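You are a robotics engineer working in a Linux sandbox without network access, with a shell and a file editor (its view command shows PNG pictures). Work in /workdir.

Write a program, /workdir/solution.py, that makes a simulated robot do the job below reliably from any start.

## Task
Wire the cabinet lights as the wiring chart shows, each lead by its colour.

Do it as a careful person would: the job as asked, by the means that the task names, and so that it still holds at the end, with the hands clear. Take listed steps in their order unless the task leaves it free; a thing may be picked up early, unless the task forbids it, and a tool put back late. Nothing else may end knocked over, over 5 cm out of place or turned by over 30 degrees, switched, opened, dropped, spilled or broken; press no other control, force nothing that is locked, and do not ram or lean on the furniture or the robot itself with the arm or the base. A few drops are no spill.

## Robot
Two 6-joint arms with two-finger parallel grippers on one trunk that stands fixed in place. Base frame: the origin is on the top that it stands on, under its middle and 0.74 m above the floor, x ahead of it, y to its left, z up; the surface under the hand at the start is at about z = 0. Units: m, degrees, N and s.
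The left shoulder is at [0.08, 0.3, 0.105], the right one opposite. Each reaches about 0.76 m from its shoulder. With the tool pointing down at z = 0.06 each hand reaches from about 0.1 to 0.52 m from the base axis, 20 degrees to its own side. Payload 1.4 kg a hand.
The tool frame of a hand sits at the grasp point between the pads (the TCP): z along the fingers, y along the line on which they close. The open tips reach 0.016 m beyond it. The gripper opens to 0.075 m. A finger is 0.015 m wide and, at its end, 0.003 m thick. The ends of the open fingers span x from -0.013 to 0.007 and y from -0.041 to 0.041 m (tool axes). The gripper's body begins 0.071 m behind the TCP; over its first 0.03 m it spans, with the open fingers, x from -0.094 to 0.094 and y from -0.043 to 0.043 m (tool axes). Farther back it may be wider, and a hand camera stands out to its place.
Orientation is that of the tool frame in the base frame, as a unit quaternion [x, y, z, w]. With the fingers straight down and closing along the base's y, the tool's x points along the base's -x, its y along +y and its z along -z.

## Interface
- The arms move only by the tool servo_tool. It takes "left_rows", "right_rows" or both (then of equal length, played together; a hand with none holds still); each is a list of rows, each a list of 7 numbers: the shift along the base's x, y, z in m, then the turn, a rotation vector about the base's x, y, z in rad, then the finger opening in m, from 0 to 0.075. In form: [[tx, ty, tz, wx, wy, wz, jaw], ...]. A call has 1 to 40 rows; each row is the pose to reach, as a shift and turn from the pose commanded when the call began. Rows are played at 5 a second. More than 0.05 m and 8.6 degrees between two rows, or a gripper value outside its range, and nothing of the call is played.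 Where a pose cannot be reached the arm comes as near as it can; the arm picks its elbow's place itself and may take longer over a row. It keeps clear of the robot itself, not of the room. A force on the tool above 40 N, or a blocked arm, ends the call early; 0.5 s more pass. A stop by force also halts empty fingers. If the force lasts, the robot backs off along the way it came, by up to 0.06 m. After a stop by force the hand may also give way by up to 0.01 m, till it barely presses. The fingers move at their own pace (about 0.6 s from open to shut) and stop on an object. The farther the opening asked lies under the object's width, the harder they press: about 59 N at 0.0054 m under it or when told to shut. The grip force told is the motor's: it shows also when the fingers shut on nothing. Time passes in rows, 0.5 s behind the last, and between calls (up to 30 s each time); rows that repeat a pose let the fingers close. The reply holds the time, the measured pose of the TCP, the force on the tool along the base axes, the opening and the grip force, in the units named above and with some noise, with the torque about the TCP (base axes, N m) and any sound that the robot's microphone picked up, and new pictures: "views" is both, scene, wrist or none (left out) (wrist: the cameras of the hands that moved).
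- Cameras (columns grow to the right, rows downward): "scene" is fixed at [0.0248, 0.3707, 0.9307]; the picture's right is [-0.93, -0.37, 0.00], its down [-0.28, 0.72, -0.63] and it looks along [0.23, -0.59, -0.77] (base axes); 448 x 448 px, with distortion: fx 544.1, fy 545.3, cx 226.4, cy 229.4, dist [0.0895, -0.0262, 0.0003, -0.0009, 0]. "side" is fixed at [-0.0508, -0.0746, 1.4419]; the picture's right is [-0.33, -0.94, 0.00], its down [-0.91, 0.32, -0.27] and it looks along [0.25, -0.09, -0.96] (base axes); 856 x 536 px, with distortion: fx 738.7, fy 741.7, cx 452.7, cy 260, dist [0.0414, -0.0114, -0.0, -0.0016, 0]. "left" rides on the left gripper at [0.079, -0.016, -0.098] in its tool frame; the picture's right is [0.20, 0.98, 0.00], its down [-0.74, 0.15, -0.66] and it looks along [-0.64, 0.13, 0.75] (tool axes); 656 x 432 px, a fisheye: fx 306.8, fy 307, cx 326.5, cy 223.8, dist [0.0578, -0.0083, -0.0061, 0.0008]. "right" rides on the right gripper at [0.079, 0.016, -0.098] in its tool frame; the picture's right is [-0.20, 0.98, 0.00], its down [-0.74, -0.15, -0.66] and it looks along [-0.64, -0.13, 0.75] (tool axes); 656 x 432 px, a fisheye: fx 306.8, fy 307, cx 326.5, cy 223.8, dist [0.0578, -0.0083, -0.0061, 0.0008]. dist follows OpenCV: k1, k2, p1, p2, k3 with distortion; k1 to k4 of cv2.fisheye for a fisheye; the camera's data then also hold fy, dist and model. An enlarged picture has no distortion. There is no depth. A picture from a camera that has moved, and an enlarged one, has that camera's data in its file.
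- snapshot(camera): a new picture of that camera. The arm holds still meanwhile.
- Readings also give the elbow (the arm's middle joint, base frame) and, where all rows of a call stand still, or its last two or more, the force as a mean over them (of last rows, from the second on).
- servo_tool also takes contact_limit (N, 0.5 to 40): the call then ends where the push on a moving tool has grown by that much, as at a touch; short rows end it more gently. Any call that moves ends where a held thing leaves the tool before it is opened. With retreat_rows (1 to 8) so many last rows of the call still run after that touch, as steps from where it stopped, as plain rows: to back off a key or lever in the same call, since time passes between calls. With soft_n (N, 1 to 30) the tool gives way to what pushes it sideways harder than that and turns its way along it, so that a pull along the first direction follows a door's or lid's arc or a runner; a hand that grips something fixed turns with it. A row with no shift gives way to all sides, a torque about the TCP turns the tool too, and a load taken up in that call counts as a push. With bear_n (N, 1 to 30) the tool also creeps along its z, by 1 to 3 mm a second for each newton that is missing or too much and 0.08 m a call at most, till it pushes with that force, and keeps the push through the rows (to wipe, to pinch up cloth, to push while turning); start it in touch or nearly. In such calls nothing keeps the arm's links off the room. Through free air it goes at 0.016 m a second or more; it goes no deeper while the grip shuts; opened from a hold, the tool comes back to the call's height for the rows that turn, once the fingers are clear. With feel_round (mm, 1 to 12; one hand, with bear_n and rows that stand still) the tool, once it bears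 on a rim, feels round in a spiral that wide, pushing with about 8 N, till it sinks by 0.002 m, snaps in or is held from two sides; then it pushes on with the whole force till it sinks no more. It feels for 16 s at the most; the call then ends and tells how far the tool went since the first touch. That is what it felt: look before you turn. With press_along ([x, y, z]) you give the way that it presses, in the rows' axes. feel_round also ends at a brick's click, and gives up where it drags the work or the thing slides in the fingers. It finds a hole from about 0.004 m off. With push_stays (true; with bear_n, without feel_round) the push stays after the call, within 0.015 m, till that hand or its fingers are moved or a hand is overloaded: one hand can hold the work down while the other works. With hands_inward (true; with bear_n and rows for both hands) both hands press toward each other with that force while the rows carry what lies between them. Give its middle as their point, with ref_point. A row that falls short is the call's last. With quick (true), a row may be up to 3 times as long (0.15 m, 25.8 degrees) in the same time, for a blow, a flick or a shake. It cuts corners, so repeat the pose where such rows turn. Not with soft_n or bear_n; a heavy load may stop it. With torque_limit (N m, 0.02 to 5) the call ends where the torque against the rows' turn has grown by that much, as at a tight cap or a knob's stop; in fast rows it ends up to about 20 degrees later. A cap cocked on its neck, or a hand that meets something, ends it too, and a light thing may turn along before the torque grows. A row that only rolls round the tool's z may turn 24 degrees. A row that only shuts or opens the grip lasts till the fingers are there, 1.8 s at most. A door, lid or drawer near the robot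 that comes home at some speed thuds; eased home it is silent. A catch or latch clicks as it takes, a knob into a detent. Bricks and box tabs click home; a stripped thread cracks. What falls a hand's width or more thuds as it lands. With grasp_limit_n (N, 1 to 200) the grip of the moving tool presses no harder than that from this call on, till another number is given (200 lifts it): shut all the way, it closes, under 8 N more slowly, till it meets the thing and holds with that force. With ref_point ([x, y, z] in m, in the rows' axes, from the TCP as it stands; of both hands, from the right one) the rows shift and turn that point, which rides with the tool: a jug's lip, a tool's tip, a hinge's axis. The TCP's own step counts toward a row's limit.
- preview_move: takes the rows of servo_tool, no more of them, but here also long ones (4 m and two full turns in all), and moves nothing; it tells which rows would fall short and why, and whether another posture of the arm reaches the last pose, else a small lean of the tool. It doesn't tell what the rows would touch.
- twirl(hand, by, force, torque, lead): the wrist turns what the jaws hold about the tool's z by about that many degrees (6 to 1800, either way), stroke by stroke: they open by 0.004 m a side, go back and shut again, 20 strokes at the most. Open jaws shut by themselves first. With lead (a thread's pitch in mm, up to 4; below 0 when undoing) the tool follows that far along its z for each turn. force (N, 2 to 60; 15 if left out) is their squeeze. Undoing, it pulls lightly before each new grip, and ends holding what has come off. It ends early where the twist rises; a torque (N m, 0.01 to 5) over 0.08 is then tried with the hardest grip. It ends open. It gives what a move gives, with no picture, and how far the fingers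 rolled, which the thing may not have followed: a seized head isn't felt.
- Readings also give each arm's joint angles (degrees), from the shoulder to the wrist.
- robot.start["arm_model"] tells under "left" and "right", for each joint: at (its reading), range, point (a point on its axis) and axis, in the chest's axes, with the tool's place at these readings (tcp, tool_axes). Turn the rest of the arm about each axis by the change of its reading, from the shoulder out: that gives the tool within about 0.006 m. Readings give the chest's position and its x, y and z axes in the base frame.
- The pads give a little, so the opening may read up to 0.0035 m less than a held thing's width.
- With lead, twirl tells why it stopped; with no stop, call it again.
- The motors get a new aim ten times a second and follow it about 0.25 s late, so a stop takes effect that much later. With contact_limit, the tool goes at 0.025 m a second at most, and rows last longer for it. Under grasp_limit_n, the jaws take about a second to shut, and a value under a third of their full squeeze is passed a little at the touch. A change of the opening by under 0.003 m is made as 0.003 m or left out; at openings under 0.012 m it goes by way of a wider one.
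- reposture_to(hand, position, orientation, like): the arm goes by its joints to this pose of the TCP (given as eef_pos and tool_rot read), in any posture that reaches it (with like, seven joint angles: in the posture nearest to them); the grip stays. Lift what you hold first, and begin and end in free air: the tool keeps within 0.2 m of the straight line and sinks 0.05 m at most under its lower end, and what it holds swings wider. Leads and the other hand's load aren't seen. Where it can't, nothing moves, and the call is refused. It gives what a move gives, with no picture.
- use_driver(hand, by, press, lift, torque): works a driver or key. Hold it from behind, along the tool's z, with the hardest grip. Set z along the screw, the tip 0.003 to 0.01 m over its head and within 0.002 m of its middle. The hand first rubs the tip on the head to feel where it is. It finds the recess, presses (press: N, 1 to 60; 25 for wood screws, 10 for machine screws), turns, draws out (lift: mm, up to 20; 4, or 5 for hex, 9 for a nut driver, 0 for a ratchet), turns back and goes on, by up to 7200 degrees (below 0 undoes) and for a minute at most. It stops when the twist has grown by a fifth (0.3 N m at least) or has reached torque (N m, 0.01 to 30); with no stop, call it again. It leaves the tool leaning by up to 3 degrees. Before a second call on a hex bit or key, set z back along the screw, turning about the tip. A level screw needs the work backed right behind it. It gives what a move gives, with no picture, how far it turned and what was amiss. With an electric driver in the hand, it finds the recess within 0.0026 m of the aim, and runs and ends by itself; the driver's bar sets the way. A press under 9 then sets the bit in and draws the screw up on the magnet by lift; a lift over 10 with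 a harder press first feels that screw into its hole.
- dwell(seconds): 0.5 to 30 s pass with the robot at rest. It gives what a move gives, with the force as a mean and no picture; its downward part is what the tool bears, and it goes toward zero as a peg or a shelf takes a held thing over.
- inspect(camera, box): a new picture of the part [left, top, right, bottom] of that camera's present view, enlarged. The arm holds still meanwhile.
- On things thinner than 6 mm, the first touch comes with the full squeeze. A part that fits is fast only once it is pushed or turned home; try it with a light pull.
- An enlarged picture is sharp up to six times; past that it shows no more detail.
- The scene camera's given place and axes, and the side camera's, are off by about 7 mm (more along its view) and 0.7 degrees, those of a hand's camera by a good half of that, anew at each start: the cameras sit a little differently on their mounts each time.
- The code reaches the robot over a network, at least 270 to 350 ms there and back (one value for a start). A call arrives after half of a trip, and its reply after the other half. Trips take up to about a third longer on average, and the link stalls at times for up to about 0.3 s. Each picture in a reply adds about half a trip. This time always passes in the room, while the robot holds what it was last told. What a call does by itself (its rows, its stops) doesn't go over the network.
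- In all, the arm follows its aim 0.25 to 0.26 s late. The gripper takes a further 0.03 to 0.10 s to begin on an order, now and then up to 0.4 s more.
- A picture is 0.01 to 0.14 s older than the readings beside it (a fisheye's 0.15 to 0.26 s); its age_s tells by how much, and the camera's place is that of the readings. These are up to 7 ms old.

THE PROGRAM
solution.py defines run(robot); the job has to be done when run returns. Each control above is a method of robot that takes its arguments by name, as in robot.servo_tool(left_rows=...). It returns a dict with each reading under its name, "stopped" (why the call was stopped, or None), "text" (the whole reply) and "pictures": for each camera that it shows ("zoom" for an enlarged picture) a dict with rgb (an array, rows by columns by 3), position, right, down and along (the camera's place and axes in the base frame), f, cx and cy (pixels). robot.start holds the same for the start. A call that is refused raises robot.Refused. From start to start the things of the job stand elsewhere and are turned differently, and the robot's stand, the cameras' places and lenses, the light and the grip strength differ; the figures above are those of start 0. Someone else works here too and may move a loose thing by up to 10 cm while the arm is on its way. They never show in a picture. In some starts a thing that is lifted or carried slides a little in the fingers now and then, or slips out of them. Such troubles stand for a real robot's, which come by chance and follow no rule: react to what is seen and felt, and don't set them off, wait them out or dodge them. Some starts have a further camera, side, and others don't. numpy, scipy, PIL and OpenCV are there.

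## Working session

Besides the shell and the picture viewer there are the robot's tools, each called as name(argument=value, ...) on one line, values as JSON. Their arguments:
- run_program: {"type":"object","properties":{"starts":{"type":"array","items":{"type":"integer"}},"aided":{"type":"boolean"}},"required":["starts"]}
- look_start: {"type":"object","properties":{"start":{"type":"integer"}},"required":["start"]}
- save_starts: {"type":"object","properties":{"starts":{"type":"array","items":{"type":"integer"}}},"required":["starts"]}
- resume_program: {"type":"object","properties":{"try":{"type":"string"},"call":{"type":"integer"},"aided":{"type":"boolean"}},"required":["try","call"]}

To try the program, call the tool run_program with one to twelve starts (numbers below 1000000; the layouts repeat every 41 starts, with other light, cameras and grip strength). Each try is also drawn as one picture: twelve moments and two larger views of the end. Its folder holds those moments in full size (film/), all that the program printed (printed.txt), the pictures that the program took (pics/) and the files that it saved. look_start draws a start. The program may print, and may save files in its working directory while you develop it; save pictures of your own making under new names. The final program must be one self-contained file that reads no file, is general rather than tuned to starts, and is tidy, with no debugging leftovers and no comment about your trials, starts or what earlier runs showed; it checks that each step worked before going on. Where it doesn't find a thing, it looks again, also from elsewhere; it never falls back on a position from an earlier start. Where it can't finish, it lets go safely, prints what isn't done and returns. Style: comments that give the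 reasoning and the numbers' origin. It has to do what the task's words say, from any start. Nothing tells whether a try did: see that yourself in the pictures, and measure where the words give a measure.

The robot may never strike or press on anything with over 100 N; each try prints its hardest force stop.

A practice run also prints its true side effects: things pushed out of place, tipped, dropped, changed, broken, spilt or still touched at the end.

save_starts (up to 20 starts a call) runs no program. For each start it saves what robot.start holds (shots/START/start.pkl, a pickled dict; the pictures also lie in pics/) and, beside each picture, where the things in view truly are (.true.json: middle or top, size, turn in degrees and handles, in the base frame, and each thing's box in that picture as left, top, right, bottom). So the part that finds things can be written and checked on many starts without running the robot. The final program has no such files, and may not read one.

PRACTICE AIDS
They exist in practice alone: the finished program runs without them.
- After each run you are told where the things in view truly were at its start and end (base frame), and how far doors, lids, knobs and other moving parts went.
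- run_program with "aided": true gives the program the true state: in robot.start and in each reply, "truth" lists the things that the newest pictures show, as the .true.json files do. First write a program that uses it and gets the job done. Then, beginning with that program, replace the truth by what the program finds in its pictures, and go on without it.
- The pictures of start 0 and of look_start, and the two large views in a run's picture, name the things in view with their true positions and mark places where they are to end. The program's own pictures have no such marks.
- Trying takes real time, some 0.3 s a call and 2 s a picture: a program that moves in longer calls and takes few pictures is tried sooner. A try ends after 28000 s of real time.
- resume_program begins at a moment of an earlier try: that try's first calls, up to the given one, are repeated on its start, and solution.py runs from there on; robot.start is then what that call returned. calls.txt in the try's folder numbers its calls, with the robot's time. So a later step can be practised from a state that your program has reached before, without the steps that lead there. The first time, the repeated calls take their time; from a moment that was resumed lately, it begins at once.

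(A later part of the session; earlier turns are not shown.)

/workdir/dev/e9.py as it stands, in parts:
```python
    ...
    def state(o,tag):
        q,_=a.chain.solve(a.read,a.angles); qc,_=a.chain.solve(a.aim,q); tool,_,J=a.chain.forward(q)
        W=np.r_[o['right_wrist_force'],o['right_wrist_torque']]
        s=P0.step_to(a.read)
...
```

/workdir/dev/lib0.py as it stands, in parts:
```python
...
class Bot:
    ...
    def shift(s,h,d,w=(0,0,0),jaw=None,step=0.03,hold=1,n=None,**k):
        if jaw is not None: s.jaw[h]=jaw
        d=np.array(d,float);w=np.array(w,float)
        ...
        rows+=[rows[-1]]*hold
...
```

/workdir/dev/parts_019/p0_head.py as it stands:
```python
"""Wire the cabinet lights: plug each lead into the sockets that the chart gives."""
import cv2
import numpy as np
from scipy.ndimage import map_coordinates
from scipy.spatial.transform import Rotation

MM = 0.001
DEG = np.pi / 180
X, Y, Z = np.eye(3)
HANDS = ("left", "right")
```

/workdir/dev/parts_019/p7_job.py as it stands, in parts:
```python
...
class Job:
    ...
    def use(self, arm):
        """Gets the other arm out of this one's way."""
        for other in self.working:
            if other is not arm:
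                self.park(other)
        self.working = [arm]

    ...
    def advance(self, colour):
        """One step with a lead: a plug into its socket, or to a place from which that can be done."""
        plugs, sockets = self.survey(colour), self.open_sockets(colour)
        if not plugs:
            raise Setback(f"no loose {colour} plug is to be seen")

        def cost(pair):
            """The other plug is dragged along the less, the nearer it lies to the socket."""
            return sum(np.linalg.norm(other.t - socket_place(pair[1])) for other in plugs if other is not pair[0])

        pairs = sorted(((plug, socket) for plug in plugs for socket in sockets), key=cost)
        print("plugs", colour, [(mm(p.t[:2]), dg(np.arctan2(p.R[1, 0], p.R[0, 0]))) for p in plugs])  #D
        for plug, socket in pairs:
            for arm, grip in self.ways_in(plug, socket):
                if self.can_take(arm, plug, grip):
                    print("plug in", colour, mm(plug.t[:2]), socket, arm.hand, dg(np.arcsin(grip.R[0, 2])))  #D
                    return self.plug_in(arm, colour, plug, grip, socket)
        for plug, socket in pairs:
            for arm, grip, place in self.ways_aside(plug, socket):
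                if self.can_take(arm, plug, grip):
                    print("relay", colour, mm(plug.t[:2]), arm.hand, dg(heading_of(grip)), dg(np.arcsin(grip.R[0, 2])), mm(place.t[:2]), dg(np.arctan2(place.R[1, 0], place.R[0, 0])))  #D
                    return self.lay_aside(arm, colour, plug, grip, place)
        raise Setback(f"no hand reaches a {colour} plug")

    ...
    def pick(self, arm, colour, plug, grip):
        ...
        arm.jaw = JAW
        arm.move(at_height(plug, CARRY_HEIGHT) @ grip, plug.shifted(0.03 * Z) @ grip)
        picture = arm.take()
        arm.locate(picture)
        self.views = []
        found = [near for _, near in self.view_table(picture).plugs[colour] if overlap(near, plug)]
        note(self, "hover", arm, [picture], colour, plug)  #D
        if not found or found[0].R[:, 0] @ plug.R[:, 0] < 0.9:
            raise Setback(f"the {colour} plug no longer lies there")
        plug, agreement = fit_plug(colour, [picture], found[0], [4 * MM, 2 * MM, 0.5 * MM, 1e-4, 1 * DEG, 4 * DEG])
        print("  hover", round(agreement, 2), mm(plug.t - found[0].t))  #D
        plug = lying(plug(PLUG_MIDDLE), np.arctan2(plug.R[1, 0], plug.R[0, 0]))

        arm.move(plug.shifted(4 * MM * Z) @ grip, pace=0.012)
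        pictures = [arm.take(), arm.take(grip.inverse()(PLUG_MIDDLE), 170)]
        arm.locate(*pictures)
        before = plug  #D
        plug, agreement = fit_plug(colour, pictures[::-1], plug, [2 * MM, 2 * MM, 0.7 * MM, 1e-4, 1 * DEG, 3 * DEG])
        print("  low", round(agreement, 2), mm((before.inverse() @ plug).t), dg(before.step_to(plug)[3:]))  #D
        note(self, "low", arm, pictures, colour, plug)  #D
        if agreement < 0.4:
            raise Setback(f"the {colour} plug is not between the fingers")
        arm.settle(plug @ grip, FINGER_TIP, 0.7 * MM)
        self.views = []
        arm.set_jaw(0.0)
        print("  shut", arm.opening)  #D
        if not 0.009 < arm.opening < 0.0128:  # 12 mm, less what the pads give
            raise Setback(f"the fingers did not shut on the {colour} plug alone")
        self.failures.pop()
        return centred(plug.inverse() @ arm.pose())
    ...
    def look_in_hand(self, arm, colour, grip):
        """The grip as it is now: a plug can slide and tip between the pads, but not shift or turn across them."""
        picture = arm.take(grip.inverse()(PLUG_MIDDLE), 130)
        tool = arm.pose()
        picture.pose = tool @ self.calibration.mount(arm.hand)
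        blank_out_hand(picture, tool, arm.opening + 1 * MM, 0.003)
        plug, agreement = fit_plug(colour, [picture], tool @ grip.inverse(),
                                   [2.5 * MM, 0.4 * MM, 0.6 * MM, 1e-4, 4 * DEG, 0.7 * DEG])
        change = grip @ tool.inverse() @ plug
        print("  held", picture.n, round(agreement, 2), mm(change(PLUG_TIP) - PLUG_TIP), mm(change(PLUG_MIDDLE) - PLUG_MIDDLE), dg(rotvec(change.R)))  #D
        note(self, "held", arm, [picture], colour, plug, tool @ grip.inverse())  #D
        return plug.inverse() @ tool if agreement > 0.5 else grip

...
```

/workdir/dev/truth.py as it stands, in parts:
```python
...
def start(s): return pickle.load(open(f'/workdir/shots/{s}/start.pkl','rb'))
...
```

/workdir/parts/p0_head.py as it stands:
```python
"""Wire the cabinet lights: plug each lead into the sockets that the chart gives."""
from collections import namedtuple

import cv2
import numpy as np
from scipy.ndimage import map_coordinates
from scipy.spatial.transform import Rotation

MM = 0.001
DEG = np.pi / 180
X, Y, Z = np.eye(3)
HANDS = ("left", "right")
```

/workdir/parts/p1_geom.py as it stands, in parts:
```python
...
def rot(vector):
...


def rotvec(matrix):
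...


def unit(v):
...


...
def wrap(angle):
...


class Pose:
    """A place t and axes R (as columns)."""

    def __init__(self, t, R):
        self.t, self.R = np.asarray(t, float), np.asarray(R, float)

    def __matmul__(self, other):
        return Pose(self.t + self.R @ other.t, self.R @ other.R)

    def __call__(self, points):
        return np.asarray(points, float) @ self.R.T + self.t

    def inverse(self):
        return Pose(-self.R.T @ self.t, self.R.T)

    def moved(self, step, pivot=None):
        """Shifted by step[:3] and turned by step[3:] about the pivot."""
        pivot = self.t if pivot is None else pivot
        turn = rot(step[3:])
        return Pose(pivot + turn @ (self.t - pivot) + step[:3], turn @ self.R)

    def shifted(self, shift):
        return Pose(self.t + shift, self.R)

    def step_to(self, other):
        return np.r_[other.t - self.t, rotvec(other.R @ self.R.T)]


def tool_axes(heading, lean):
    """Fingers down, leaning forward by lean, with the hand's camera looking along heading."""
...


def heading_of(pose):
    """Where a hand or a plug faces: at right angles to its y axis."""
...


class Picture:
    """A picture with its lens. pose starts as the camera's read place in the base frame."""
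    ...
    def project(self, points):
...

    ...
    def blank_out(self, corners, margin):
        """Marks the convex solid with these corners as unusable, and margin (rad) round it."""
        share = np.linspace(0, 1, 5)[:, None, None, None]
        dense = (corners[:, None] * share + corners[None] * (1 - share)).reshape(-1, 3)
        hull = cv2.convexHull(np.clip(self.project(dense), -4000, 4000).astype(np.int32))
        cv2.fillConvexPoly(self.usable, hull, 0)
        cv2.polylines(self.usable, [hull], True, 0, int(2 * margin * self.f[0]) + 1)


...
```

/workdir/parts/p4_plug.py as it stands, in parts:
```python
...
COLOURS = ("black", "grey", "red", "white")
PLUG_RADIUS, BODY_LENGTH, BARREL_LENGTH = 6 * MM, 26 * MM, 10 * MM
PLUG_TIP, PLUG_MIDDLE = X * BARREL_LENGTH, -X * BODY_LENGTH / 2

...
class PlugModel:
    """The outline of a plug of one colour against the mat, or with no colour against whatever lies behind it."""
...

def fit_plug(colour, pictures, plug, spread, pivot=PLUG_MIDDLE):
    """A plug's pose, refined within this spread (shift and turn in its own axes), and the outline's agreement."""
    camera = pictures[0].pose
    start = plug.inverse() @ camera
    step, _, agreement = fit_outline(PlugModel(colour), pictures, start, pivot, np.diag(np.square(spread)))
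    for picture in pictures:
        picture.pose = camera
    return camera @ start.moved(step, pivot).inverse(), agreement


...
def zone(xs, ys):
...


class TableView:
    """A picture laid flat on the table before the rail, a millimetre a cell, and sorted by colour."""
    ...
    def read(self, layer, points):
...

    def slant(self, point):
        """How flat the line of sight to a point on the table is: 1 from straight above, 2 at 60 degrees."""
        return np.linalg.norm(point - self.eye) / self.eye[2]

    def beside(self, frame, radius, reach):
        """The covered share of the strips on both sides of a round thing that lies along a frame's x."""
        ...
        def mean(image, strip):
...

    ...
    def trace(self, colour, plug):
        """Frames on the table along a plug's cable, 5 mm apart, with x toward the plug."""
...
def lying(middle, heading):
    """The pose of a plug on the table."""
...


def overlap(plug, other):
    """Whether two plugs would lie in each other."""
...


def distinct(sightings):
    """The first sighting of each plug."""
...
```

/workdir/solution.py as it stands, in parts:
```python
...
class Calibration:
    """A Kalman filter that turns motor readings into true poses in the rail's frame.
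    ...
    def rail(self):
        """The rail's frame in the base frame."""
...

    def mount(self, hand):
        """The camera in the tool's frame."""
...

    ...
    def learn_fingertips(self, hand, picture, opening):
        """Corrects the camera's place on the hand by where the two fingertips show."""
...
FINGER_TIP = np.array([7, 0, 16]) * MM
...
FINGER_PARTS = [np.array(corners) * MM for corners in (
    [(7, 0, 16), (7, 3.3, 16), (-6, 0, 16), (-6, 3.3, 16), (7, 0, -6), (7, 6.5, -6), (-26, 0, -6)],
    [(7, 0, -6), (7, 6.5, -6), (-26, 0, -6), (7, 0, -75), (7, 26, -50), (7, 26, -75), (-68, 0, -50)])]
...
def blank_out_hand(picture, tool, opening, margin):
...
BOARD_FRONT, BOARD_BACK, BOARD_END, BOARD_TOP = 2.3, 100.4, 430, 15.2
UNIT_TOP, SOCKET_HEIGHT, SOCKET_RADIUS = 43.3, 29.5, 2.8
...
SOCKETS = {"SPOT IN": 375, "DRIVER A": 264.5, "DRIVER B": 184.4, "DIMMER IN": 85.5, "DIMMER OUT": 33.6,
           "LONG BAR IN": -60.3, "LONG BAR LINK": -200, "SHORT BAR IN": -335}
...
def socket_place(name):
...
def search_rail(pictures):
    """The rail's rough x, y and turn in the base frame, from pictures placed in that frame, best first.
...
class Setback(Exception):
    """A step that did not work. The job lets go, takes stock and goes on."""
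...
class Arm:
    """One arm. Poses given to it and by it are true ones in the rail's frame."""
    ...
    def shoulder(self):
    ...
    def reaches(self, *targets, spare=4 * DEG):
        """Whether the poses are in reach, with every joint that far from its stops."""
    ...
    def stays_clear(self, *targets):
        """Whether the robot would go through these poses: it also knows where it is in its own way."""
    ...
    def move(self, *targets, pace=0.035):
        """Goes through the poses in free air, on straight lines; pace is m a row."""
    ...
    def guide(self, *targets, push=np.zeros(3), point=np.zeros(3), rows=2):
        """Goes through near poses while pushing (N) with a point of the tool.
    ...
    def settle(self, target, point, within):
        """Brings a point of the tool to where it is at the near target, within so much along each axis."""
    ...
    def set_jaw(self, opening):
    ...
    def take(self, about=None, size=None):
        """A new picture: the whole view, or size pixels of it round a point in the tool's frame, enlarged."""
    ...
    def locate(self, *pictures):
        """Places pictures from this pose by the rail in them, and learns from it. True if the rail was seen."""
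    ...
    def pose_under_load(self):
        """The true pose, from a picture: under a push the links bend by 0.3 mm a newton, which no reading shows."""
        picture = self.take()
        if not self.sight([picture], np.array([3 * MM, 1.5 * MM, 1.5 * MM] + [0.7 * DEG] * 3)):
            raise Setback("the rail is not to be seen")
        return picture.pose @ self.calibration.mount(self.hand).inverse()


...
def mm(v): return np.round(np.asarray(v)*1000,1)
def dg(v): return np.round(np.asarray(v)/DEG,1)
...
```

View /workdir/dev/m.png

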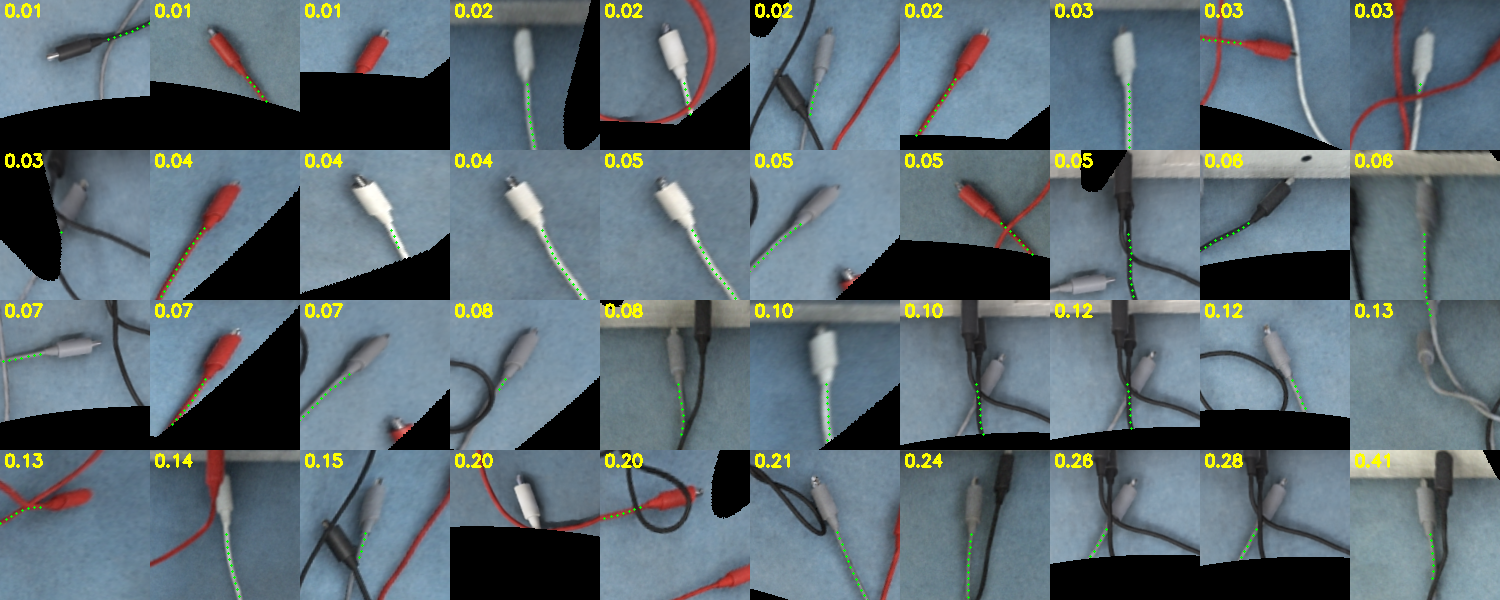

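```bash
cd /workdir && git init -q . 2>/dev/null; rm -rf .git; cat > parts/p7_grip.py <<'E'


# ---------------------------------------------------------------------------
# Grips
# ---------------------------------------------------------------------------

JAWS = 0.028, 0.021  # 8 mm clear on each side of a plug, or 4.5 mm where there is less room
CARRY_HEIGHT = 0.07  # of a plug; the units and the plugs in them end at 0.045
# A leaning hand reaches farther and keeps its broad fingers off the units; an upright one sees the plug better.
LEANS = np.array([22, 30, 16, 36]) * DEG
FINGER_WIDTH, FINGER_SLOPE, GRIP_DEPTH = 13 * MM, 42 * DEG, 5 * MM  # the tips end 1 mm above the mat
CAMERA_PLACE = np.array([0.079, 0, -0.098])
GRIPPER_BODY = np.array([(x, y, z) for x in (-94, 94) for y in (-43, 43) for z in (-71, -101)]) * MM


def plugging_grip(lean):
    """The tool in the plug's frame: as far forward as leaves the fingers 2.5 mm off the unit at the end."""
    rise = (UNIT_TOP - SOCKET_HEIGHT) * MM + GRIP_DEPTH - FINGER_WIDTH * np.sin(lean)
    corner = -2.5 * MM - FINGER_WIDTH * np.cos(lean) - rise * np.tan(FINGER_SLOPE - lean)
    R = tool_axes(0, lean)
    return Pose(corner * X - GRIP_DEPTH * Z - R @ FINGER_TIP, R)


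def pinching_grip(lean, turn):
    """The tool in a frame on the table, facing along its x (turn 0) or against it, with the tips at the mat."""
    R = tool_axes(turn, lean)
    middle = R @ (FINGER_TIP - FINGER_WIDTH / 2 * X)
    return Pose((0.5 * MM + FINGER_WIDTH / 2 * abs(np.sin(lean))) * Z - middle, R)


def centred(grip):
    """The grip that closing fingers make of this one: they push the plug to their middle and square it."""
    R = rot(Z * -np.arctan(np.tan(heading_of(grip)))) @ grip.R
    return Pose(grip(FINGER_TIP) * [1, 0, 1] - R @ FINGER_TIP, R)


def seated(socket, gap=0.0):
    """A plug's pose at a socket, this far out."""
    return Pose(socket_place(socket) - gap * X, np.eye(3))


def at_height(pose, height):
    return Pose([*pose.t[:2], height], pose.R)


def over_mat(socket, grip):
    """Where to hold a plug before its socket so that the hand's camera sees all of it against the mat."""
    sight = PLUG_TIP - grip(CAMERA_PLACE)
    return seated(socket, SOCKET_HEIGHT * MM * sight[0] / -sight[2] + 0.025)


def hand_points(opening):
    """Points all over the fingers and the gripper's body, in the tool's frame."""
    fingers = [(part + Y * opening / 2) * [1, side, 1] for part in FINGER_PARTS for side in (-1, 1)]
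    return np.concatenate([filled(part, 9) for part in fingers + [GRIPPER_BODY]])


def on_rail(points, margin):
    """Whether any of the points is that near to the rail, which is taken as one block."""
    x, y, z = points.T
    return np.any((x > -margin) & (np.abs(y) < BOARD_END * MM + margin) & (z < UNIT_TOP * MM + margin))


def under_plug(points, socket):
    """Whether any of the points is in or under a plug in this socket, or the stiff first inch of its cable."""
    x, y, z = (points - socket_place(socket)).T
    return np.any((x > -0.06) & (np.abs(y) < PLUG_RADIUS + 3 * MM) & (z < PLUG_RADIUS + 3 * MM))


PLUG_SHAPE = np.r_[PlugModel.BARREL[::8], PlugModel.BODY[::4], PlugModel.SLEEVE[::4]]
E
python - <<'E'
f='/workdir/parts/p1_geom.py'; s=open(f).read()
s=s.replace('''        share = np.linspace(0, 1, 5)[:, None, None, None]
        dense = (corners[:, None] * share + corners[None] * (1 - share)).reshape(-1, 3)
        hull = cv2.convexHull(np.clip(self.project(dense), -4000, 4000).astype(np.int32))
''','''        hull = cv2.convexHull(np.clip(self.project(filled(corners, 5)), -4000, 4000).astype(np.int32))
''')
s=s.replace('''class Pose:''','''def filled(corners, count):
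    """So many points on the line from each of these corners to each other one."""
    share = np.linspace(0, 1, count)[:, None, None, None]
    return (corners[:, None] * share + corners[None] * (1 - share)).reshape(-1, 3)


class Pose:''')
open(f,'w').write(s)
E
rm parts/p7_job.py; cat > parts/p8_bench.py <<'E'


# ---------------------------------------------------------------------------
# What is where
# ---------------------------------------------------------------------------

SURE = 0.67  # a plug in plain view scores more than this; crossed cables and shadows less
CLEAN = 0.08  # a cable across the strips beside a plug covers 0.1 to 0.3 of them


class Bench:
    """The arms, and what their cameras have shown of the sockets and of the table."""

    def __init__(self, robot):
        self.robot = robot
        self.calibration = Calibration(robot.start)
        self.arms = [Arm(robot, self.calibration, hand) for hand in HANDS]
        self.working = list(self.arms)  # the arms that are not parked
        self.unchecked = list(self.arms)  # the arms whose camera has not yet been set by its fingertips
        self.wiring = {}  # socket: colour
        self.filled = set()  # the sockets that were seen to hold their plug
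        self.views = []  # of the table, since anything on it was last moved
        self.looked_at = []  # the spots of those views
        self.sightings = []  # of loose plugs; older ones stay until their place is seen again
        self.failures = []  # the sightings with which a step went wrong

    def find_rail(self):
        pictures = [Picture(self.robot.start["pictures"][hand]) for hand in HANDS]
        for arm, picture in zip(self.arms, pictures):
            blank_out_hand(picture, arm.read, arm.opening, 0.04)
        self.calibration.state[:3] = search_rail(pictures)[0]
        return any([arm.locate(picture) for arm, picture in zip(self.arms, pictures)])

    def park(self, arm):
        side = np.sign(arm.chain.points[0][1])
        rest = Pose([0.3, 0.34 * side, 0.17], tool_axes(10 * DEG * side, 5 * DEG))
        arm.move(self.calibration.rail().inverse() @ rest)

    def use(self, arm):
        """Gets the other arm out of this one's way."""
        for other in self.working:
            if other is not arm:
                self.park(other)
        self.working = [arm]

    def nearest_arms(self, point):
        """The arms by their distance from a point; the one at work is worth 5 cm."""
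        return sorted(self.arms, key=lambda arm: np.linalg.norm(arm.shoulder() - point) - 0.05 * (arm in self.working))

    def hover_over(self, spot):
        """Brings a hand's camera over a spot; gives that arm, or None if neither reaches."""
        spot = np.r_[spot[:2], 0]
        for height, lean, share in ((0.23, 0, 0), (0.23, 0, 0.5), (0.23, 10, 0.5), (0.2, 0, 0.5), (0.2, 10, 1),
                                    (0.2, 20, 1), (0.2, 30, 1), (0.23, -15, 1)):
            for arm in self.nearest_arms(spot):
                R = tool_axes(share * np.arctan2(*(spot - arm.shoulder())[1::-1]), lean * DEG)
                sight = R @ rot(-Y * 18 * DEG) @ Z  # the middle of what the fingers leave free of the picture
                pose = Pose(spot + sight * height / sight[2] - R @ CAMERA_PLACE, R)
                if arm.reaches(pose, spare=2 * DEG):
                    self.use(arm)
                    if not arm.stays_clear(pose):
                        continue
                    arm.jaw = 0.075
                    arm.move(pose)
                    if arm in self.unchecked and self.calibration.learn_fingertips(
                            arm.hand, arm.take(FINGER_TIP, 220), arm.opening):
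                        self.unchecked.remove(arm)
                    return arm
        return None

    def look_at(self, spot):
        """Looks at the table round a spot, unless that has just been done. True if it did."""
        if any(np.linalg.norm(np.subtract(spot[:2], other)) < 0.05 for other in self.looked_at):
            return False
        self.looked_at.append(spot[:2])
        arm = self.hover_over(spot)
        if arm:
            picture = arm.take()
            arm.locate(picture)
            self.add_view(picture)
            note(self, "survey", arm, [picture])  #D
        return bool(arm)

    def table_view(self, picture):
        for socket in self.filled:
            picture.blank_out(seated(socket)(PLUG_SHAPE[::2]), 0.01)
        return TableView(picture)

    def add_view(self, picture):
        view = self.table_view(picture)
        self.views.append(view)
        self.sightings = [old for old in self.sightings if old.view in self.views or not view.shows(old.pose)]
        self.sightings += [new for colour in COLOURS for new in view.plugs[colour]]

    def forget_views(self):
        self.views, self.looked_at = [], []

    def sockets_of(self, colour):
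        """A lead's sockets, the left one first."""
        return [socket for socket in self.wiring if self.wiring[socket] == colour]

    def open_sockets(self, colour):
        return [socket for socket in self.sockets_of(colour) if socket not in self.filled]

    def tries(self, sighting):
        return sum(old.colour == sighting.colour and overlap(old.pose, sighting.pose) for old in self.failures)

    def loose(self, colour):
        """The likeliest sightings of a lead's loose plugs, as many as there can be."""
        def merit(one):
            return (one.score - 0.1 * self.tries(one) - 0.15 * (one.view not in self.views)
                    - 0.2 * max(one.view.slant(one.pose.t) - 1.3, 0))

        found = distinct(sorted((one for one in self.sightings if one.colour == colour), key=merit, reverse=True))
        return found[:len(self.open_sockets(colour))]

    def survey(self):
        """Looks along the whole rail."""
        for y in (0.33, 0.11, -0.11, -0.33):
            self.look_at((-0.14, y))

    def find(self, colour):
        """A lead's loose plugs, each newly seen from above: looked for where they were, then farther and farther off."""
        wanted, places = len(self.open_sockets(colour)), [socket_place(socket) for socket in self.sockets_of(colour)]
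        known = [one.pose.t for one in self.loose(colour)] or places
        spots = [(x, y) for x in (-0.09, -0.19, -0.29) for y in np.arange(-0.54, 0.55, 0.18)]
        spots.sort(key=lambda spot: np.linalg.norm(spot - np.mean(known, 0)[:2]) + 0.5 * abs(spot[0] + 0.13))
        if wanted == 1:  # it cannot be farther from the plug that is in than the lead is long
            anchor = next(socket_place(socket) for socket in self.sockets_of(colour) if socket in self.filled)
            spots = [spot for spot in spots if np.linalg.norm(spot - anchor[:2]) < LEAD_LENGTH + 0.05]
        searched = 0
        for spot in spots:
            for _ in range(3):
                unclear = [one for one in self.loose(colour) if one.view not in self.views
                           or one.view.slant(one.pose.t) > 1.45 or one.score < SURE]
                if not any(self.look_at(one.pose(PLUG_MIDDLE) - 0.02 * X) for one in unclear):
                    break
            found = [one for one in self.loose(colour) if one.view in self.views]
            sure = [one for one in found if one.score > SURE]
            if len(sure) == wanted or (sure and searched >= 2) or (found and searched >= 4):
                break
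            searched += self.look_at(spot)
        return [one for one in self.loose(colour) if one.view in self.views]

    def clutter(self, frame, radius, jaw):
        """How much lies where the fingers would come down on both sides of a frame, in the steepest view of it."""
        for view in sorted(self.views, key=lambda view: view.slant(frame.t)):
            share, seen = view.beside(frame, radius, jaw / 2 + 5 * MM)
            if seen > 0.7:
                return share
        return 2 * CLEAN

    def bareness(self, points):
        """The share of these places on the table that a present view shows to be bare; unseen ones count half."""
        seen = np.array([view.read(view.seen, points) for view in self.views])
        covered = np.array([view.read(view.covered, points) for view in self.views])
        return 1 - ((covered.sum(0) + 0.005) / (seen.sum(0) + 0.01)).mean(-1)

    def check(self, *sockets, toward=0.0):
        """Looks from above at sockets; gives for each how far its plug stands out, or None if it is empty."""
        middle = np.mean([socket_place(socket) for socket in sockets], 0)
        spot = middle + [-0.085, toward, 0]
        arm = self.hover_over(spot) or self.hover_over(middle - 0.11 * X)
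        if not arm:
            raise Setback(f"no hand can look at {sockets[0]}")
        wide = arm.take()
        close = [arm.take(arm.pose().inverse()(seated(socket)(PLUG_MIDDLE)), 140) for socket in sockets]
        if not arm.locate(wide, *close):
            raise Setback("the rail is not to be seen")
        gaps = {}
        for socket, picture in zip(sockets, close):
            plug, agreement = fit_plug(None, [picture, wide], seated(socket),
                                       [3 * MM, 0.5 * MM, 0.4 * MM, 1e-4, 2 * DEG, 2 * DEG], PLUG_TIP)
            # The outline agrees by 0.55 to 0.95 where a plug is, and by less than 0.25 where none is.
            gaps[socket] = -plug.t[0] if agreement > 0.38 else None
            (self.filled.discard if gaps[socket] is None else self.filled.add)(socket)
            print("  check", self.robot.n, socket, round(agreement, 2), mm(plug.t - socket_place(socket)), dg(rotvec(plug.R)), held_truth(self, socket))  #D
        note(self, "check", arm, [wide, *close], self.wiring[socket], plug)  #D
        self.looked_at.append(spot[:2])
        self.add_view(wide)
        return gaps
E
python - <<'E'
f='/workdir/parts/p4_plug.py'; s=open(f).read()
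s=s.replace('''    def slant(self''','''    def shows(self, plug):
        """Whether the view takes in all of a plug that lies there, and the mat round it."""
        return self.read(self.seen, plug(np.c_[zone((-45, -20, 0), (-12, 12)), np.zeros(6)])).min() > 0.5

    def slant(self''')
s=s.replace("PLUG_TIP, PLUG_MIDDLE =","LEAD_LENGTH = 0.33\nPLUG_TIP, PLUG_MIDDLE =")
open(f,'w').write(s)
E
cat > parts/p9_job.py <<'E'


# ---------------------------------------------------------------------------
# Handling a plug
# ---------------------------------------------------------------------------

class Hands:
    """The steps with one plug: taking it, carrying it, plugging it in, letting go."""

    def __init__(self, bench):
        self.bench = bench
        self.robot = bench.robot  #D

    def pick(self, arm, sighting, grip, jaw):
        """Takes a plug off the table by its body; gives the grip as it turned out."""
        colour, plug = sighting.colour, sighting.pose
        arm.jaw = jaw
        arm.move(at_height(plug, CARRY_HEIGHT) @ grip, plug.shifted(0.03 * Z) @ grip)
        picture = arm.take()
        arm.locate(picture)
        near, agreement = fit_plug(colour, [picture], plug, [4 * MM, 3 * MM, 0.2 * MM, 1e-4, 1 * DEG, 6 * DEG])
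        print("  hover", picture.n, round(agreement, 2), mm((plug.inverse() @ near).t), dg(plug.step_to(near)[5]))  #D
        note(self.bench, "hover", arm, [picture], colour, near, plug)  #D
        if agreement < 0.4:
            raise Setback(f"the {colour} plug no longer lies there")
        plug = lying(near(PLUG_MIDDLE), heading_of(near))

        arm.move(plug.shifted(4 * MM * Z) @ grip, pace=0.012)
        pictures = [arm.take(), arm.take(grip.inverse()(PLUG_MIDDLE), 170)]
        arm.locate(*pictures)
        before = plug  #D
        plug, agreement = fit_plug(colour, pictures[::-1], plug, [2 * MM, 2 * MM, 0.15 * MM, 1e-4, 1 * DEG, 3 * DEG])
        print("  low", pictures[0].n, round(agreement, 2), mm((before.inverse() @ plug).t), dg(before.step_to(plug)[3:]))  #D
        note(self.bench, "low", arm, pictures, colour, plug)  #D
        if agreement < 0.35:
            raise Setback(f"the {colour} plug is not between the fingers")
        arm.settle(plug @ grip, FINGER_TIP, np.array([1, 1, 0.6]) * MM)
        self.shut(arm, 0.0095, 0.0125)  # 12 mm, less what the pads give
        return centred(plug.inverse() @ arm.pose())

    def shut(self, arm, least, most):
        self.bench.forget_views()
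        arm.set_jaw(0.0)
        print("  shut", arm.opening)  #D
        if not least < arm.opening < most:
            raise Setback("the fingers did not shut on what they should")

    def lift(self, arm, plug, covered):
        """The poses that raise a plug just taken; one that has something over it is first drawn out backward."""
        pose = arm.pose()
        if covered or any(under_plug(plug(PLUG_SHAPE), socket) for socket in self.bench.filled):
            drawn = pose.shifted(-0.04 * plug.R[:, 0] + 5 * MM * Z)
            if arm.reaches(drawn, drawn.shifted(0.06 * Z)) and self.has_room(drawn, 0.012):
                return [drawn, drawn.shifted((CARRY_HEIGHT - 11 * MM) * Z)]
        return [pose.shifted((CARRY_HEIGHT - PLUG_RADIUS) * Z)]

    def has_room(self, tool, jaw):
        """Whether the hand can come down to this pose without meeting the rail or a plug in it."""
        points = tool(hand_points(jaw))
        return not (on_rail(points, 1.5 * MM) or any(under_plug(points, socket) for socket in self.bench.filled))

    def move_aside(self, arm, sighting, hold, grip, jaw, shift):
        """Takes a lead where the frame hold lies on it, and moves it and the plug by the pose shift."""
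        arm.jaw = jaw
        arm.move(hold.shifted(CARRY_HEIGHT * Z) @ grip, hold.shifted(0.035 * Z) @ grip)
        picture = arm.take()
        arm.locate(picture)
        view, offsets = TableView(picture), np.arange(-9, 10)
        lead = view.read(view.maps[sighting.colour], hold(np.c_[zone(range(-6, 7, 3), offsets), np.zeros(95)]))
        lead = lead.reshape(5, -1).mean(0)
        note(self.bench, "hover", arm, [picture], sighting.colour, sighting.pose)  #D
        print("  aside", picture.n, round(lead.max(), 2), view.read(view.seen, hold.t[None]))  #D
        if lead.max() < 0.3 and view.read(view.seen, hold.t[None])[0] > 0.5:
            raise Setback(f"the {sighting.colour} lead no longer lies there")
        hold = hold.shifted(hold.R[:, 1] * MM * (lead @ offsets) / (lead.sum() + 1))
        arm.move(hold.shifted(3 * MM * Z) @ grip, pace=0.012)
        arm.settle(hold @ grip, FINGER_TIP, np.array([2.5, 2.5, 0.8]) * MM)
        self.shut(arm, 0.0012, 0.0125)  # the cable is 4 mm thick
        end = shift @ hold
        arm.move(*self.lift(arm, sighting.pose, True), end.shifted((CARRY_HEIGHT - PLUG_RADIUS) * Z) @ grip,
                 end.shifted(3 * MM * Z) @ grip, pace=0.025)
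        self.let_go(arm)

    def let_go(self, arm):
        """Opens the fingers and lifts the hand clear."""
        if arm.jaw < JAWS[1]:
            arm.set_jaw(JAWS[1] + 3 * MM)
        pose = arm.pose()
        if pose.t[2] < 0.08:
            arm.move(Pose([pose.t[0] - 0.008, pose.t[1], 0.09], pose.R), pace=0.02)

    def put_down(self, arm):
        """Lays what the hand may hold on the mat before the rail, so that it does not fall, and lets go."""
        pose = arm.pose()
        if arm.jaw == 0 and arm.opening > 1 * MM and pose(FINGER_TIP)[2] > 0.012:
            clear = pose.shifted(X * min(-0.065 - pose.t[0], 0))
            low = clear.shifted(Z * (7 * MM - clear(FINGER_TIP)[2]))
            arm.move(clear, low, pace=0.015)
        self.let_go(arm)

    def look_in_hand(self, arm, colour, grip, strict):
        """The grip as it is now: a plug can slide and tip between the pads, but not shift or turn across them."""
        picture = arm.take(grip.inverse()(PLUG_MIDDLE), 130)
        tool = arm.pose()
        picture.pose = tool @ self.bench.calibration.mount(arm.hand)
        blank_out_hand(picture, tool, arm.opening + 1 * MM, 0.003)
        plug, agreement = fit_plug(colour, [picture], tool @ grip.inverse(),
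                                   [2.5 * MM, 0.4 * MM, 0.5 * MM, 1e-4, 4 * DEG, 0.7 * DEG])
        found = plug.inverse() @ tool
        change = grip @ tool.inverse() @ plug  #D
        print("  held", picture.n, round(agreement, 2), mm(change(PLUG_TIP) - PLUG_TIP), mm(change(PLUG_MIDDLE) - PLUG_MIDDLE), dg(rotvec(change.R)))  #D
        note(self.bench, "held", arm, [picture], colour, plug, tool @ grip.inverse())  #D
        # A plug as it was taken agrees by 0.7 or more; one that has tipped by 15 degrees, by 0.55.
        slid = np.linalg.norm(found.inverse()(PLUG_TIP) - grip.inverse()(PLUG_TIP)) > 4.5 * MM
        if strict and (agreement < 0.62 or slid):
            raise Setback(f"the {colour} plug has moved in the fingers")
        return found if agreement > 0.5 else grip

    def plug_in(self, arm, sighting, grip, jaw, socket, tow, covered, strict):
        grip = self.pick(arm, sighting, grip, jaw)
        ready = over_mat(socket, grip)
        by_way_of = [at_height(ready, CARRY_HEIGHT).shifted(offset) @ grip for offset in tow + [np.zeros(3)]]
        arm.move(*self.lift(arm, sighting.pose, covered), *by_way_of, pace=0.025)
        for rise in np.array([0, -1.2, 1.2]) * MM:
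            arm.move(ready @ grip, pace=0.015)
            grip = self.look_in_hand(arm, sighting.colour, grip, strict)
            if self.insert(arm, grip, socket, rise):
                return self.let_go(arm)
        raise Setback(f"the {sighting.colour} plug does not go into {socket}")

    def insert(self, arm, grip, socket, rise):
        """Pushes a held plug into a socket. True if it snapped home; otherwise it is drawn out again."""
        tip = grip.inverse()(PLUG_TIP)
        line = seated(socket, BARREL_LENGTH).shifted(rise * Z) @ grip  # the hand with the tip at the unit's face
        arm.move(line.shifted(-7 * MM * X), pace=0.015)
        pictures = [arm.take(), arm.take(tip, 220)]
        if not arm.locate(*pictures):
            raise Setback("the rail is not to be seen")
        note(self.bench, "near", arm, pictures, self.bench.wiring[socket], arm.pose() @ grip.inverse())  #D
        # Two steps forward take up the joints' slack the way that the push will load them.
        arm.guide(line.shifted(-4 * MM * X))
        arm.settle(line.shifted(-1.5 * MM * X), tip, np.array([1.5, 0.45, 0.45]) * MM)
        line = arm.pose().shifted(line(tip) - arm.pose()(tip))

        def push(force, *offsets):
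            depth = max(arm.pose()(tip)[0], 0) + 1 * MM
            arm.guide(*[line.shifted(np.r_[depth, np.multiply(offset, MM)]) for offset in offsets or [(0, 0)]],
                      push=force * X, point=tip)
            print("  push", self.robot.n, force, offsets, mm(arm.pose()(tip) - socket_place(socket)), dg(line.step_to(arm.pose())[3:]), held_truth(self.bench, socket))  #D

        def entered():
            push(5)
            push(11)
            true = arm.pose_under_load()(tip)
            print("  load", self.robot.n, mm(true - socket_place(socket)), mm(true - arm.pose()(tip)))  #D
            return "snap" in arm.heard or true[0] > 3 * MM

        arm.heard = arm.heard.replace("snap", "")
        try:
            if entered() or push(5, (3.5, 0), (-3.5, 0), (0, 0)) or entered():
                # It snaps at 15 to 24 N. A plug that the hand holds too high or low binds, and is rocked free.
                for force, rock in ((16, 0), (20, 0), (23, 0), (22, -1.5), (22, 1.5), (22, -3), (24, -1), (22, 3)):
                    if "snap" in arm.heard:
                        break
                    push(force, (0, rock))
        except Setback as setback:
            print("  stop in push", setback)  #D
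        home = "snap" in arm.heard
        depth = min(arm.pose()(tip)[0] - 4 * MM, 12 * MM) if home else -8 * MM  # a plug that is home is at 10 to 12
        arm.guide(line.shifted(depth * X), rows=4)
        print("  relax", self.robot.n, home, mm(arm.pose()(tip) - socket_place(socket)), held_truth(self.bench, socket))  #D
        return home


# ---------------------------------------------------------------------------
# The job
# ---------------------------------------------------------------------------

class Job:
    """Chooses the next step from what the bench shows, until every plug is in."""

    def __init__(self, robot):
        self.bench = Bench(robot)
        self.hands = Hands(self.bench)
        self.robot = robot  #D
        self.setbacks = dict.fromkeys(COLOURS, 0)
        self.made_way = dict.fromkeys(COLOURS, 0)

    # -- Which plug next ----------------------------------------------------

    def under_loop(self, plug, colour):
        """Whether a loose plug lies where this lead will hang, or hangs, when it is wired."""
        left, right = (socket_place(socket)[1] for socket in self.bench.sockets_of(colour))
        x, y, _ = plug(PLUG_MIDDLE)
        return x > -0.175 and right - 0.03 < y < left + 0.03

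    def turns(self, colour, plugs):
        """The plugs of a lead that may go in next, each with its socket, best first.

        The left plug goes to the left socket, and the one that leads the way goes first:
        any other way carries one end across the other and twists the lead into a loop.
        """
        sockets = self.bench.open_sockets(colour)
        if len(sockets) == 1 or not plugs:
            return [(plug, sockets[0]) for plug in plugs]
        middle = np.mean([socket_place(socket)[1] for socket in sockets])
        if len(plugs) == 1:
            return [(plugs[0], sockets[int(plugs[0].pose.t[1] > middle)])]
        left, right = sorted(plugs, key=lambda plug: -plug.pose(PLUG_MIDDLE)[1])
        gaps = socket_place(sockets[0])[1] - right.pose.t[1], left.pose.t[1] - socket_place(sockets[1])[1]
        order = np.argsort(gaps)[::-1]
        return [((left, right)[k], sockets[k]) for k in order if k == order[0] or gaps[k] > 0.045]

    def in_the_way(self, colour):
        """The plugs that this lead would cover though they are the next of their leads, each with its socket."""
        found = []
        for other in set(COLOURS) - {colour}:
            turns = [turn for turn in self.turns(other, self.bench.loose(other)) if turn[0].score > SURE - 0.1]
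            if turns and all(self.under_loop(plug.pose, colour) for plug, _ in turns):
                found.append(turns[0])
        return found

    def next_lead(self):
        def cost(colour):
            covered = sum(self.under_loop(plug.pose, colour) for other in set(COLOURS) - {colour}
                          for plug in self.bench.loose(other))
            return (2 * len(self.bench.open_sockets(colour)) + len(self.in_the_way(colour)) + 0.2 * covered
                    + 0.8 * self.setbacks[colour] - 1.5 * (self.made_way[colour] > 0))

        return min((colour for colour in COLOURS if self.bench.open_sockets(colour)), key=cost)

    def advance(self, colour):
        """One step with a lead: a plug into its socket, or something moved so that this can be done."""
        bench = self.bench
        plugs = bench.find(colour)
        print("plugs", self.robot.n, colour, [(round(p.score, 2), *mm(p.pose.t[:2]).round().tolist(), round(heading_of(p.pose) / DEG)) for p in plugs])  #D
        if not plugs:
            raise Setback(f"no loose {colour} plug is to be seen")
        if len(bench.open_sockets(colour)) == 2 and self.made_way[colour] < 3:
            for blocker, _ in self.in_the_way(colour):
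                bench.look_at(blocker.pose(PLUG_MIDDLE) - 0.02 * X)
            for blocker, socket in self.in_the_way(colour):
                if blocker.view in bench.views:
                    self.made_way[colour] += 1
                    if self.move_aside(blocker, socket, colour):
                        return
        turns = self.turns(colour, plugs)
        for plug, socket in turns:
            if bench.tries(plug) < 2 and self.plug_in(plug, socket, plugs):
                return
        if not any(self.move_aside(plug, socket) for plug, socket in turns):
            raise Setback(f"no hand reaches a {colour} plug")

    # -- Into the socket ----------------------------------------------------

    def ways_in(self, plug, socket):
        """The arms and grips that reach from where a plug lies into the socket, best first."""
        for lean in LEANS:
            grip = plugging_grip(lean)
            for arm in self.bench.nearest_arms(socket_place(socket)):
                if (arm.reaches(seated(socket, -0.01) @ grip, over_mat(socket, grip) @ grip)
                        and arm.reaches(plug @ grip, at_height(plug, CARRY_HEIGHT) @ grip)):
                    yield arm, grip

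    def tow(self, arm, grip, socket, others):
        """A detour past the socket that draws the lead's other plug out from under a lead that is wired."""
        bench, colour = self.bench, self.bench.wiring[socket]
        wired = [other for other in COLOURS if not bench.open_sockets(other)]
        if not any(self.under_loop(plug.pose, other) for plug in others for other in wired):
            return []
        # A towed plug trails by 0.25 m; it is to end before its own socket.
        apart = socket_place(socket) - socket_place(next(s for s in bench.sockets_of(colour) if s != socket))
        detours = [unit(apart) * trail - apart - 0.03 * X for trail in (0.25, 0.21, 0.17)]
        return [detour for detour in detours
                if arm.reaches(at_height(over_mat(socket, grip), CARRY_HEIGHT).shifted(detour) @ grip)][:1]

    def plug_in(self, sighting, socket, plugs):
        """Plugs it in from where it lies and looks whether it sits. False if it cannot be taken for that."""
        bench, plug = self.bench, sighting.pose
        middle = plug @ Pose(PLUG_MIDDLE, np.eye(3))
        if bench.clutter(middle, PLUG_RADIUS, JAWS[0]) > CLEAN:
            bench.look_at(middle.t - 0.02 * X)
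        jaws = [jaw for jaw in JAWS if bench.clutter(middle, PLUG_RADIUS, jaw) < CLEAN]
        print("  clutter", [round(float(bench.clutter(middle, PLUG_RADIUS, jaw)), 2) for jaw in JAWS])  #D
        for arm, grip in self.ways_in(plug, socket) if jaws else ():
            jaw = next((jaw for jaw in jaws if self.hands.has_room(plug @ grip, jaw)), None)
            if not jaw:
                continue
            bench.use(arm)
            if not arm.stays_clear(at_height(plug, CARRY_HEIGHT) @ grip, plug @ grip):
                continue
            others = [other for other in plugs if other is not sighting]
            covered = bench.clutter(plug @ Pose(8 * MM * X, np.eye(3)), PLUG_RADIUS, JAWS[1]) > CLEAN and plug(PLUG_TIP)[0] < -0.02
            tow = self.tow(arm, grip, socket, others)
            print("plug in", self.robot.n, sighting.colour, mm(plug.t[:2]), socket, arm.hand, dg(np.arcsin(grip.R[0, 2])), jaw, covered, tow)  #D
            bench.failures.append(sighting)
            self.hands.plug_in(arm, sighting, grip, jaw, socket, tow, covered, self.setbacks[sighting.colour] % 3 < 2)
            bench.failures.pop()
            bench.sightings = [one for one in bench.sightings
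                               if one.colour != sighting.colour or not overlap(one.pose, plug)]
            toward = np.mean([socket_place(other)[1] for other in bench.sockets_of(sighting.colour)]) - socket_place(socket)[1]
            if bench.check(socket, toward=toward)[socket] is None:
                raise Setback(f"the {sighting.colour} plug has not stayed in {socket}")
            return True
        return False

    # -- Out of the way -----------------------------------------------------

    def holds(self, sighting):
        """Frames on the table by which the end of a lead can be taken, each with an opening; cleanest and nearest first."""
        plug = at_height(sighting.pose, 0)
        frames = [(plug.shifted(plug.R @ X * x * MM), radius * MM) for x, radius in ((-13, 6), (-22, 6), (-33, 6))]
        frames += [(frame, 2.5 * MM) for frame in sighting.view.trace(sighting.colour, sighting.pose)[2:-2:2]]
        found = [(max(self.bench.clutter(frame, radius, jaw), CLEAN / 2) + 0.005 * k + 0.01 * (jaw != JAWS[0]), frame, jaw)
                 for k, (frame, radius) in enumerate(frames) for jaw in JAWS]
        return [(frame, jaw) for _, frame, jaw in sorted(found, key=lambda hold: hold[0])]

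    def places(self, sighting, socket, keep_off):
        """Poses on the table to which a plug can be moved, best first: bare, near, and under no other lead."""
        bench, colour, plug = self.bench, sighting.colour, sighting.pose
        target, partner = socket_place(socket), next(other for other in bench.sockets_of(colour) if other != socket)
        side = np.sign(target[1] - socket_place(partner)[1])
        others = [one.pose.t for one in bench.loose(colour) if not overlap(one.pose, plug)]
        loops = [other for other in COLOURS if other == keep_off or not bench.open_sockets(other)]
        room = np.c_[zone(range(-44, 21, 4), range(-22, 23, 4)), np.zeros(204)]
        found = []
        for x in (-0.05, -0.08, -0.11, -0.14, -0.185):
            for y in np.arange(min(plug.t[1], target[1]) - 0.18, max(plug.t[1], target[1]) + 0.18, 0.02):
                for heading in np.array([0, -25, 25, -50, 50, -75, 75]) * DEG:
                    place = lying((x, y), heading)
                    if (overlap(place, plug) and abs(wrap(heading - heading_of(plug))) < 20 * DEG
                            or any(under_plug(place(PLUG_SHAPE), other) for other in bench.filled)
                            or partner in bench.filled and np.linalg.norm(place.t - socket_place(partner)) > LEAD_LENGTH - 0.08):
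                        continue
                    crossing = any(side * (y - other[1]) < 0.04 for other in others or [socket_place(partner)] * (partner in bench.filled))
                    found.append((2 * (1 - bench.bareness(place(room))) + sum(self.under_loop(place, other) for other in loops)
                                  + 0.8 * np.linalg.norm(place.t - plug.t) + 0.6 * np.linalg.norm(place.t - target)
                                  + 0.06 * abs(heading) + 0.3 * crossing, place))
        return [place for _, place in sorted(found, key=lambda pair: pair[0])]

    def move_aside(self, sighting, socket, keep_off=None):
        """Lays a plug where it can be taken for its socket, and off the place of the lead keep_off. False if it cannot."""
        bench, plug = self.bench, sighting.pose
        places = self.places(sighting, socket, keep_off)[:150]
        holds = self.holds(sighting)
        usable = {}
        skip = 2 * max(bench.tries(sighting) - 2, 0) % len(holds)  # what has failed is not tried alike again
        for hold, jaw in holds[skip:] + holds[:skip]:
            for lean, turn, arm in product(np.array([10, 0, 22, -12, 33]) * DEG, (0, np.pi), bench.nearest_arms(hold.t)):
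                grip = pinching_grip(lean, turn)
                if not (self.hands.has_room(hold @ grip, jaw) and arm.reaches(hold @ grip, hold.shifted(CARRY_HEIGHT * Z) @ grip)):
                    continue
                for k, place in enumerate(places[:40]):
                    end = place @ plug.inverse() @ hold
                    if not (self.hands.has_room(end @ grip, JAWS[0]) and arm.reaches(end @ grip, end.shifted(CARRY_HEIGHT * Z) @ grip)):
                        continue
                    if k not in usable:
                        usable[k] = any(self.ways_in(place, socket))
                    if usable[k]:
                        break
                else:
                    continue
                bench.use(arm)
                if not arm.stays_clear(*[frame.shifted(height * Z) @ grip for frame in (hold, end) for height in (CARRY_HEIGHT, 0)]):
                    continue
                print("aside", self.robot.n, sighting.colour, keep_off, mm(plug.t[:2]), "hold", mm(plug.inverse()(hold.t)[0]), jaw, arm.hand, dg(turn), dg(lean), "to", k, mm(place.t[:2]), dg(heading_of(place)))  #D
                bench.failures.append(sighting)
                self.hands.move_aside(arm, sighting, hold, grip, jaw, place @ plug.inverse())
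                bench.failures.pop()
                bench.sightings = [one._replace(pose=place) if one.colour == sighting.colour and overlap(one.pose, plug)
                                   else one for one in bench.sightings]
                return True
        return False

    # -- The whole ----------------------------------------------------------

    def recover(self):
        self.bench.forget_views()
        for arm in self.bench.working:
            for step in (self.hands.put_down, self.hands.let_go, self.hands.let_go):
                try:
                    step(arm)
                    break
                except Setback as setback:
                    print("  in recovery", setback)  #D
                    continue

    def check_all(self):
        """Looks at every socket; gives those that do not hold their plug fully home."""
        for arm in self.bench.arms:
            arm.heard = ""
        gaps = {}
        for colour in dict.fromkeys(self.bench.wiring.values()):
            gaps.update(self.bench.check(*self.bench.sockets_of(colour)))
        return [socket for socket, gap in gaps.items() if gap is None]

    def run(self):
        bench = self.bench
        bench.find_rail()
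        bench.wiring = dict(zip(SOCKETS, ("grey", "grey", "black", "black", "white", "white", "red", "red")))
        bench.survey()
        chart_pictures(self)  #D
        for _ in range(22):
            colour = None
            try:
                if len(bench.filled) == len(SOCKETS) or any("pop" in arm.heard for arm in bench.arms):
                    if not self.check_all():
                        break
                colour = self.next_lead()
                self.advance(colour)
            except Setback as setback:
                print("SETBACK", self.robot.n, setback)  #D
                if colour:
                    self.setbacks[colour] += 1
                self.recover()
        for arm in bench.working:
            bench.park(arm)
E
sed -i 's/^from collections import namedtuple/from collections import namedtuple\nfrom itertools import product/' parts/p0_head.py
cat > dev/full.py <<'E'
NOTES=[]
def note(b,tag,arm,pictures,colour=None,*plugs):
    p=pictures[0]; t=arm.pose()
    NOTES.append(dict(tag=tag,n=p.n,k=len(pictures),hand=arm.hand,cam=(p.pose.t,p.pose.R),tool=(t.t,t.R),opening=arm.opening,state=b.calibration.state.copy(),truth=b.robot.truth,colour=colour,plugs=[(q.t,q.R) for q in plugs],done=set(b.filled)))
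def held_truth(b,socket):
    out=''
    for t in b.robot.truth or []:
        if t['name']==b.wiring[socket]+' plug':
            c=b.calibration.rail().inverse()(t['centre'])-socket_place(socket)
            if np.linalg.norm(c)<0.04 and c[2]>-0.015: out+='T(%.0f %.0f %.1f; %.0f %.0f)'%(*mm(c),t['yaw'],t['tilt'])
    return out
def chart_pictures(job):
    b=job.bench
    for hd,y in ((0,0),(-20,0.1),(20,-0.1)):
        P=Pose([-0.08,y,0.15],tool_axes(hd*DEG,50*DEG))
        for arm in b.nearest_arms(P.t):
            if arm.reaches(P):
                b.use(arm); arm.jaw=0.075; arm.move(P); p=arm.take(); arm.locate(p); note(b,'chart',arm,[p]); return
def run2(robot):
    job=Job(robot)
    try: job.run()
    finally:
        pickle.dump(NOTES,open('notes.pkl','wb')); sys_out.write(f'done {len(job.bench.filled)} calls {robot.n} setbacks {sum(job.setbacks.values())}\n')
import sys; sys_out=sys.stdout
E
bash dev/build.sh dev/full.py; python -m pyflakes solution.py 2>&1 | head; python -c "import ast;ast.parse(open('/workdir/solution.py').read())"
```

```text
python3.13: No module named pyflakes
```

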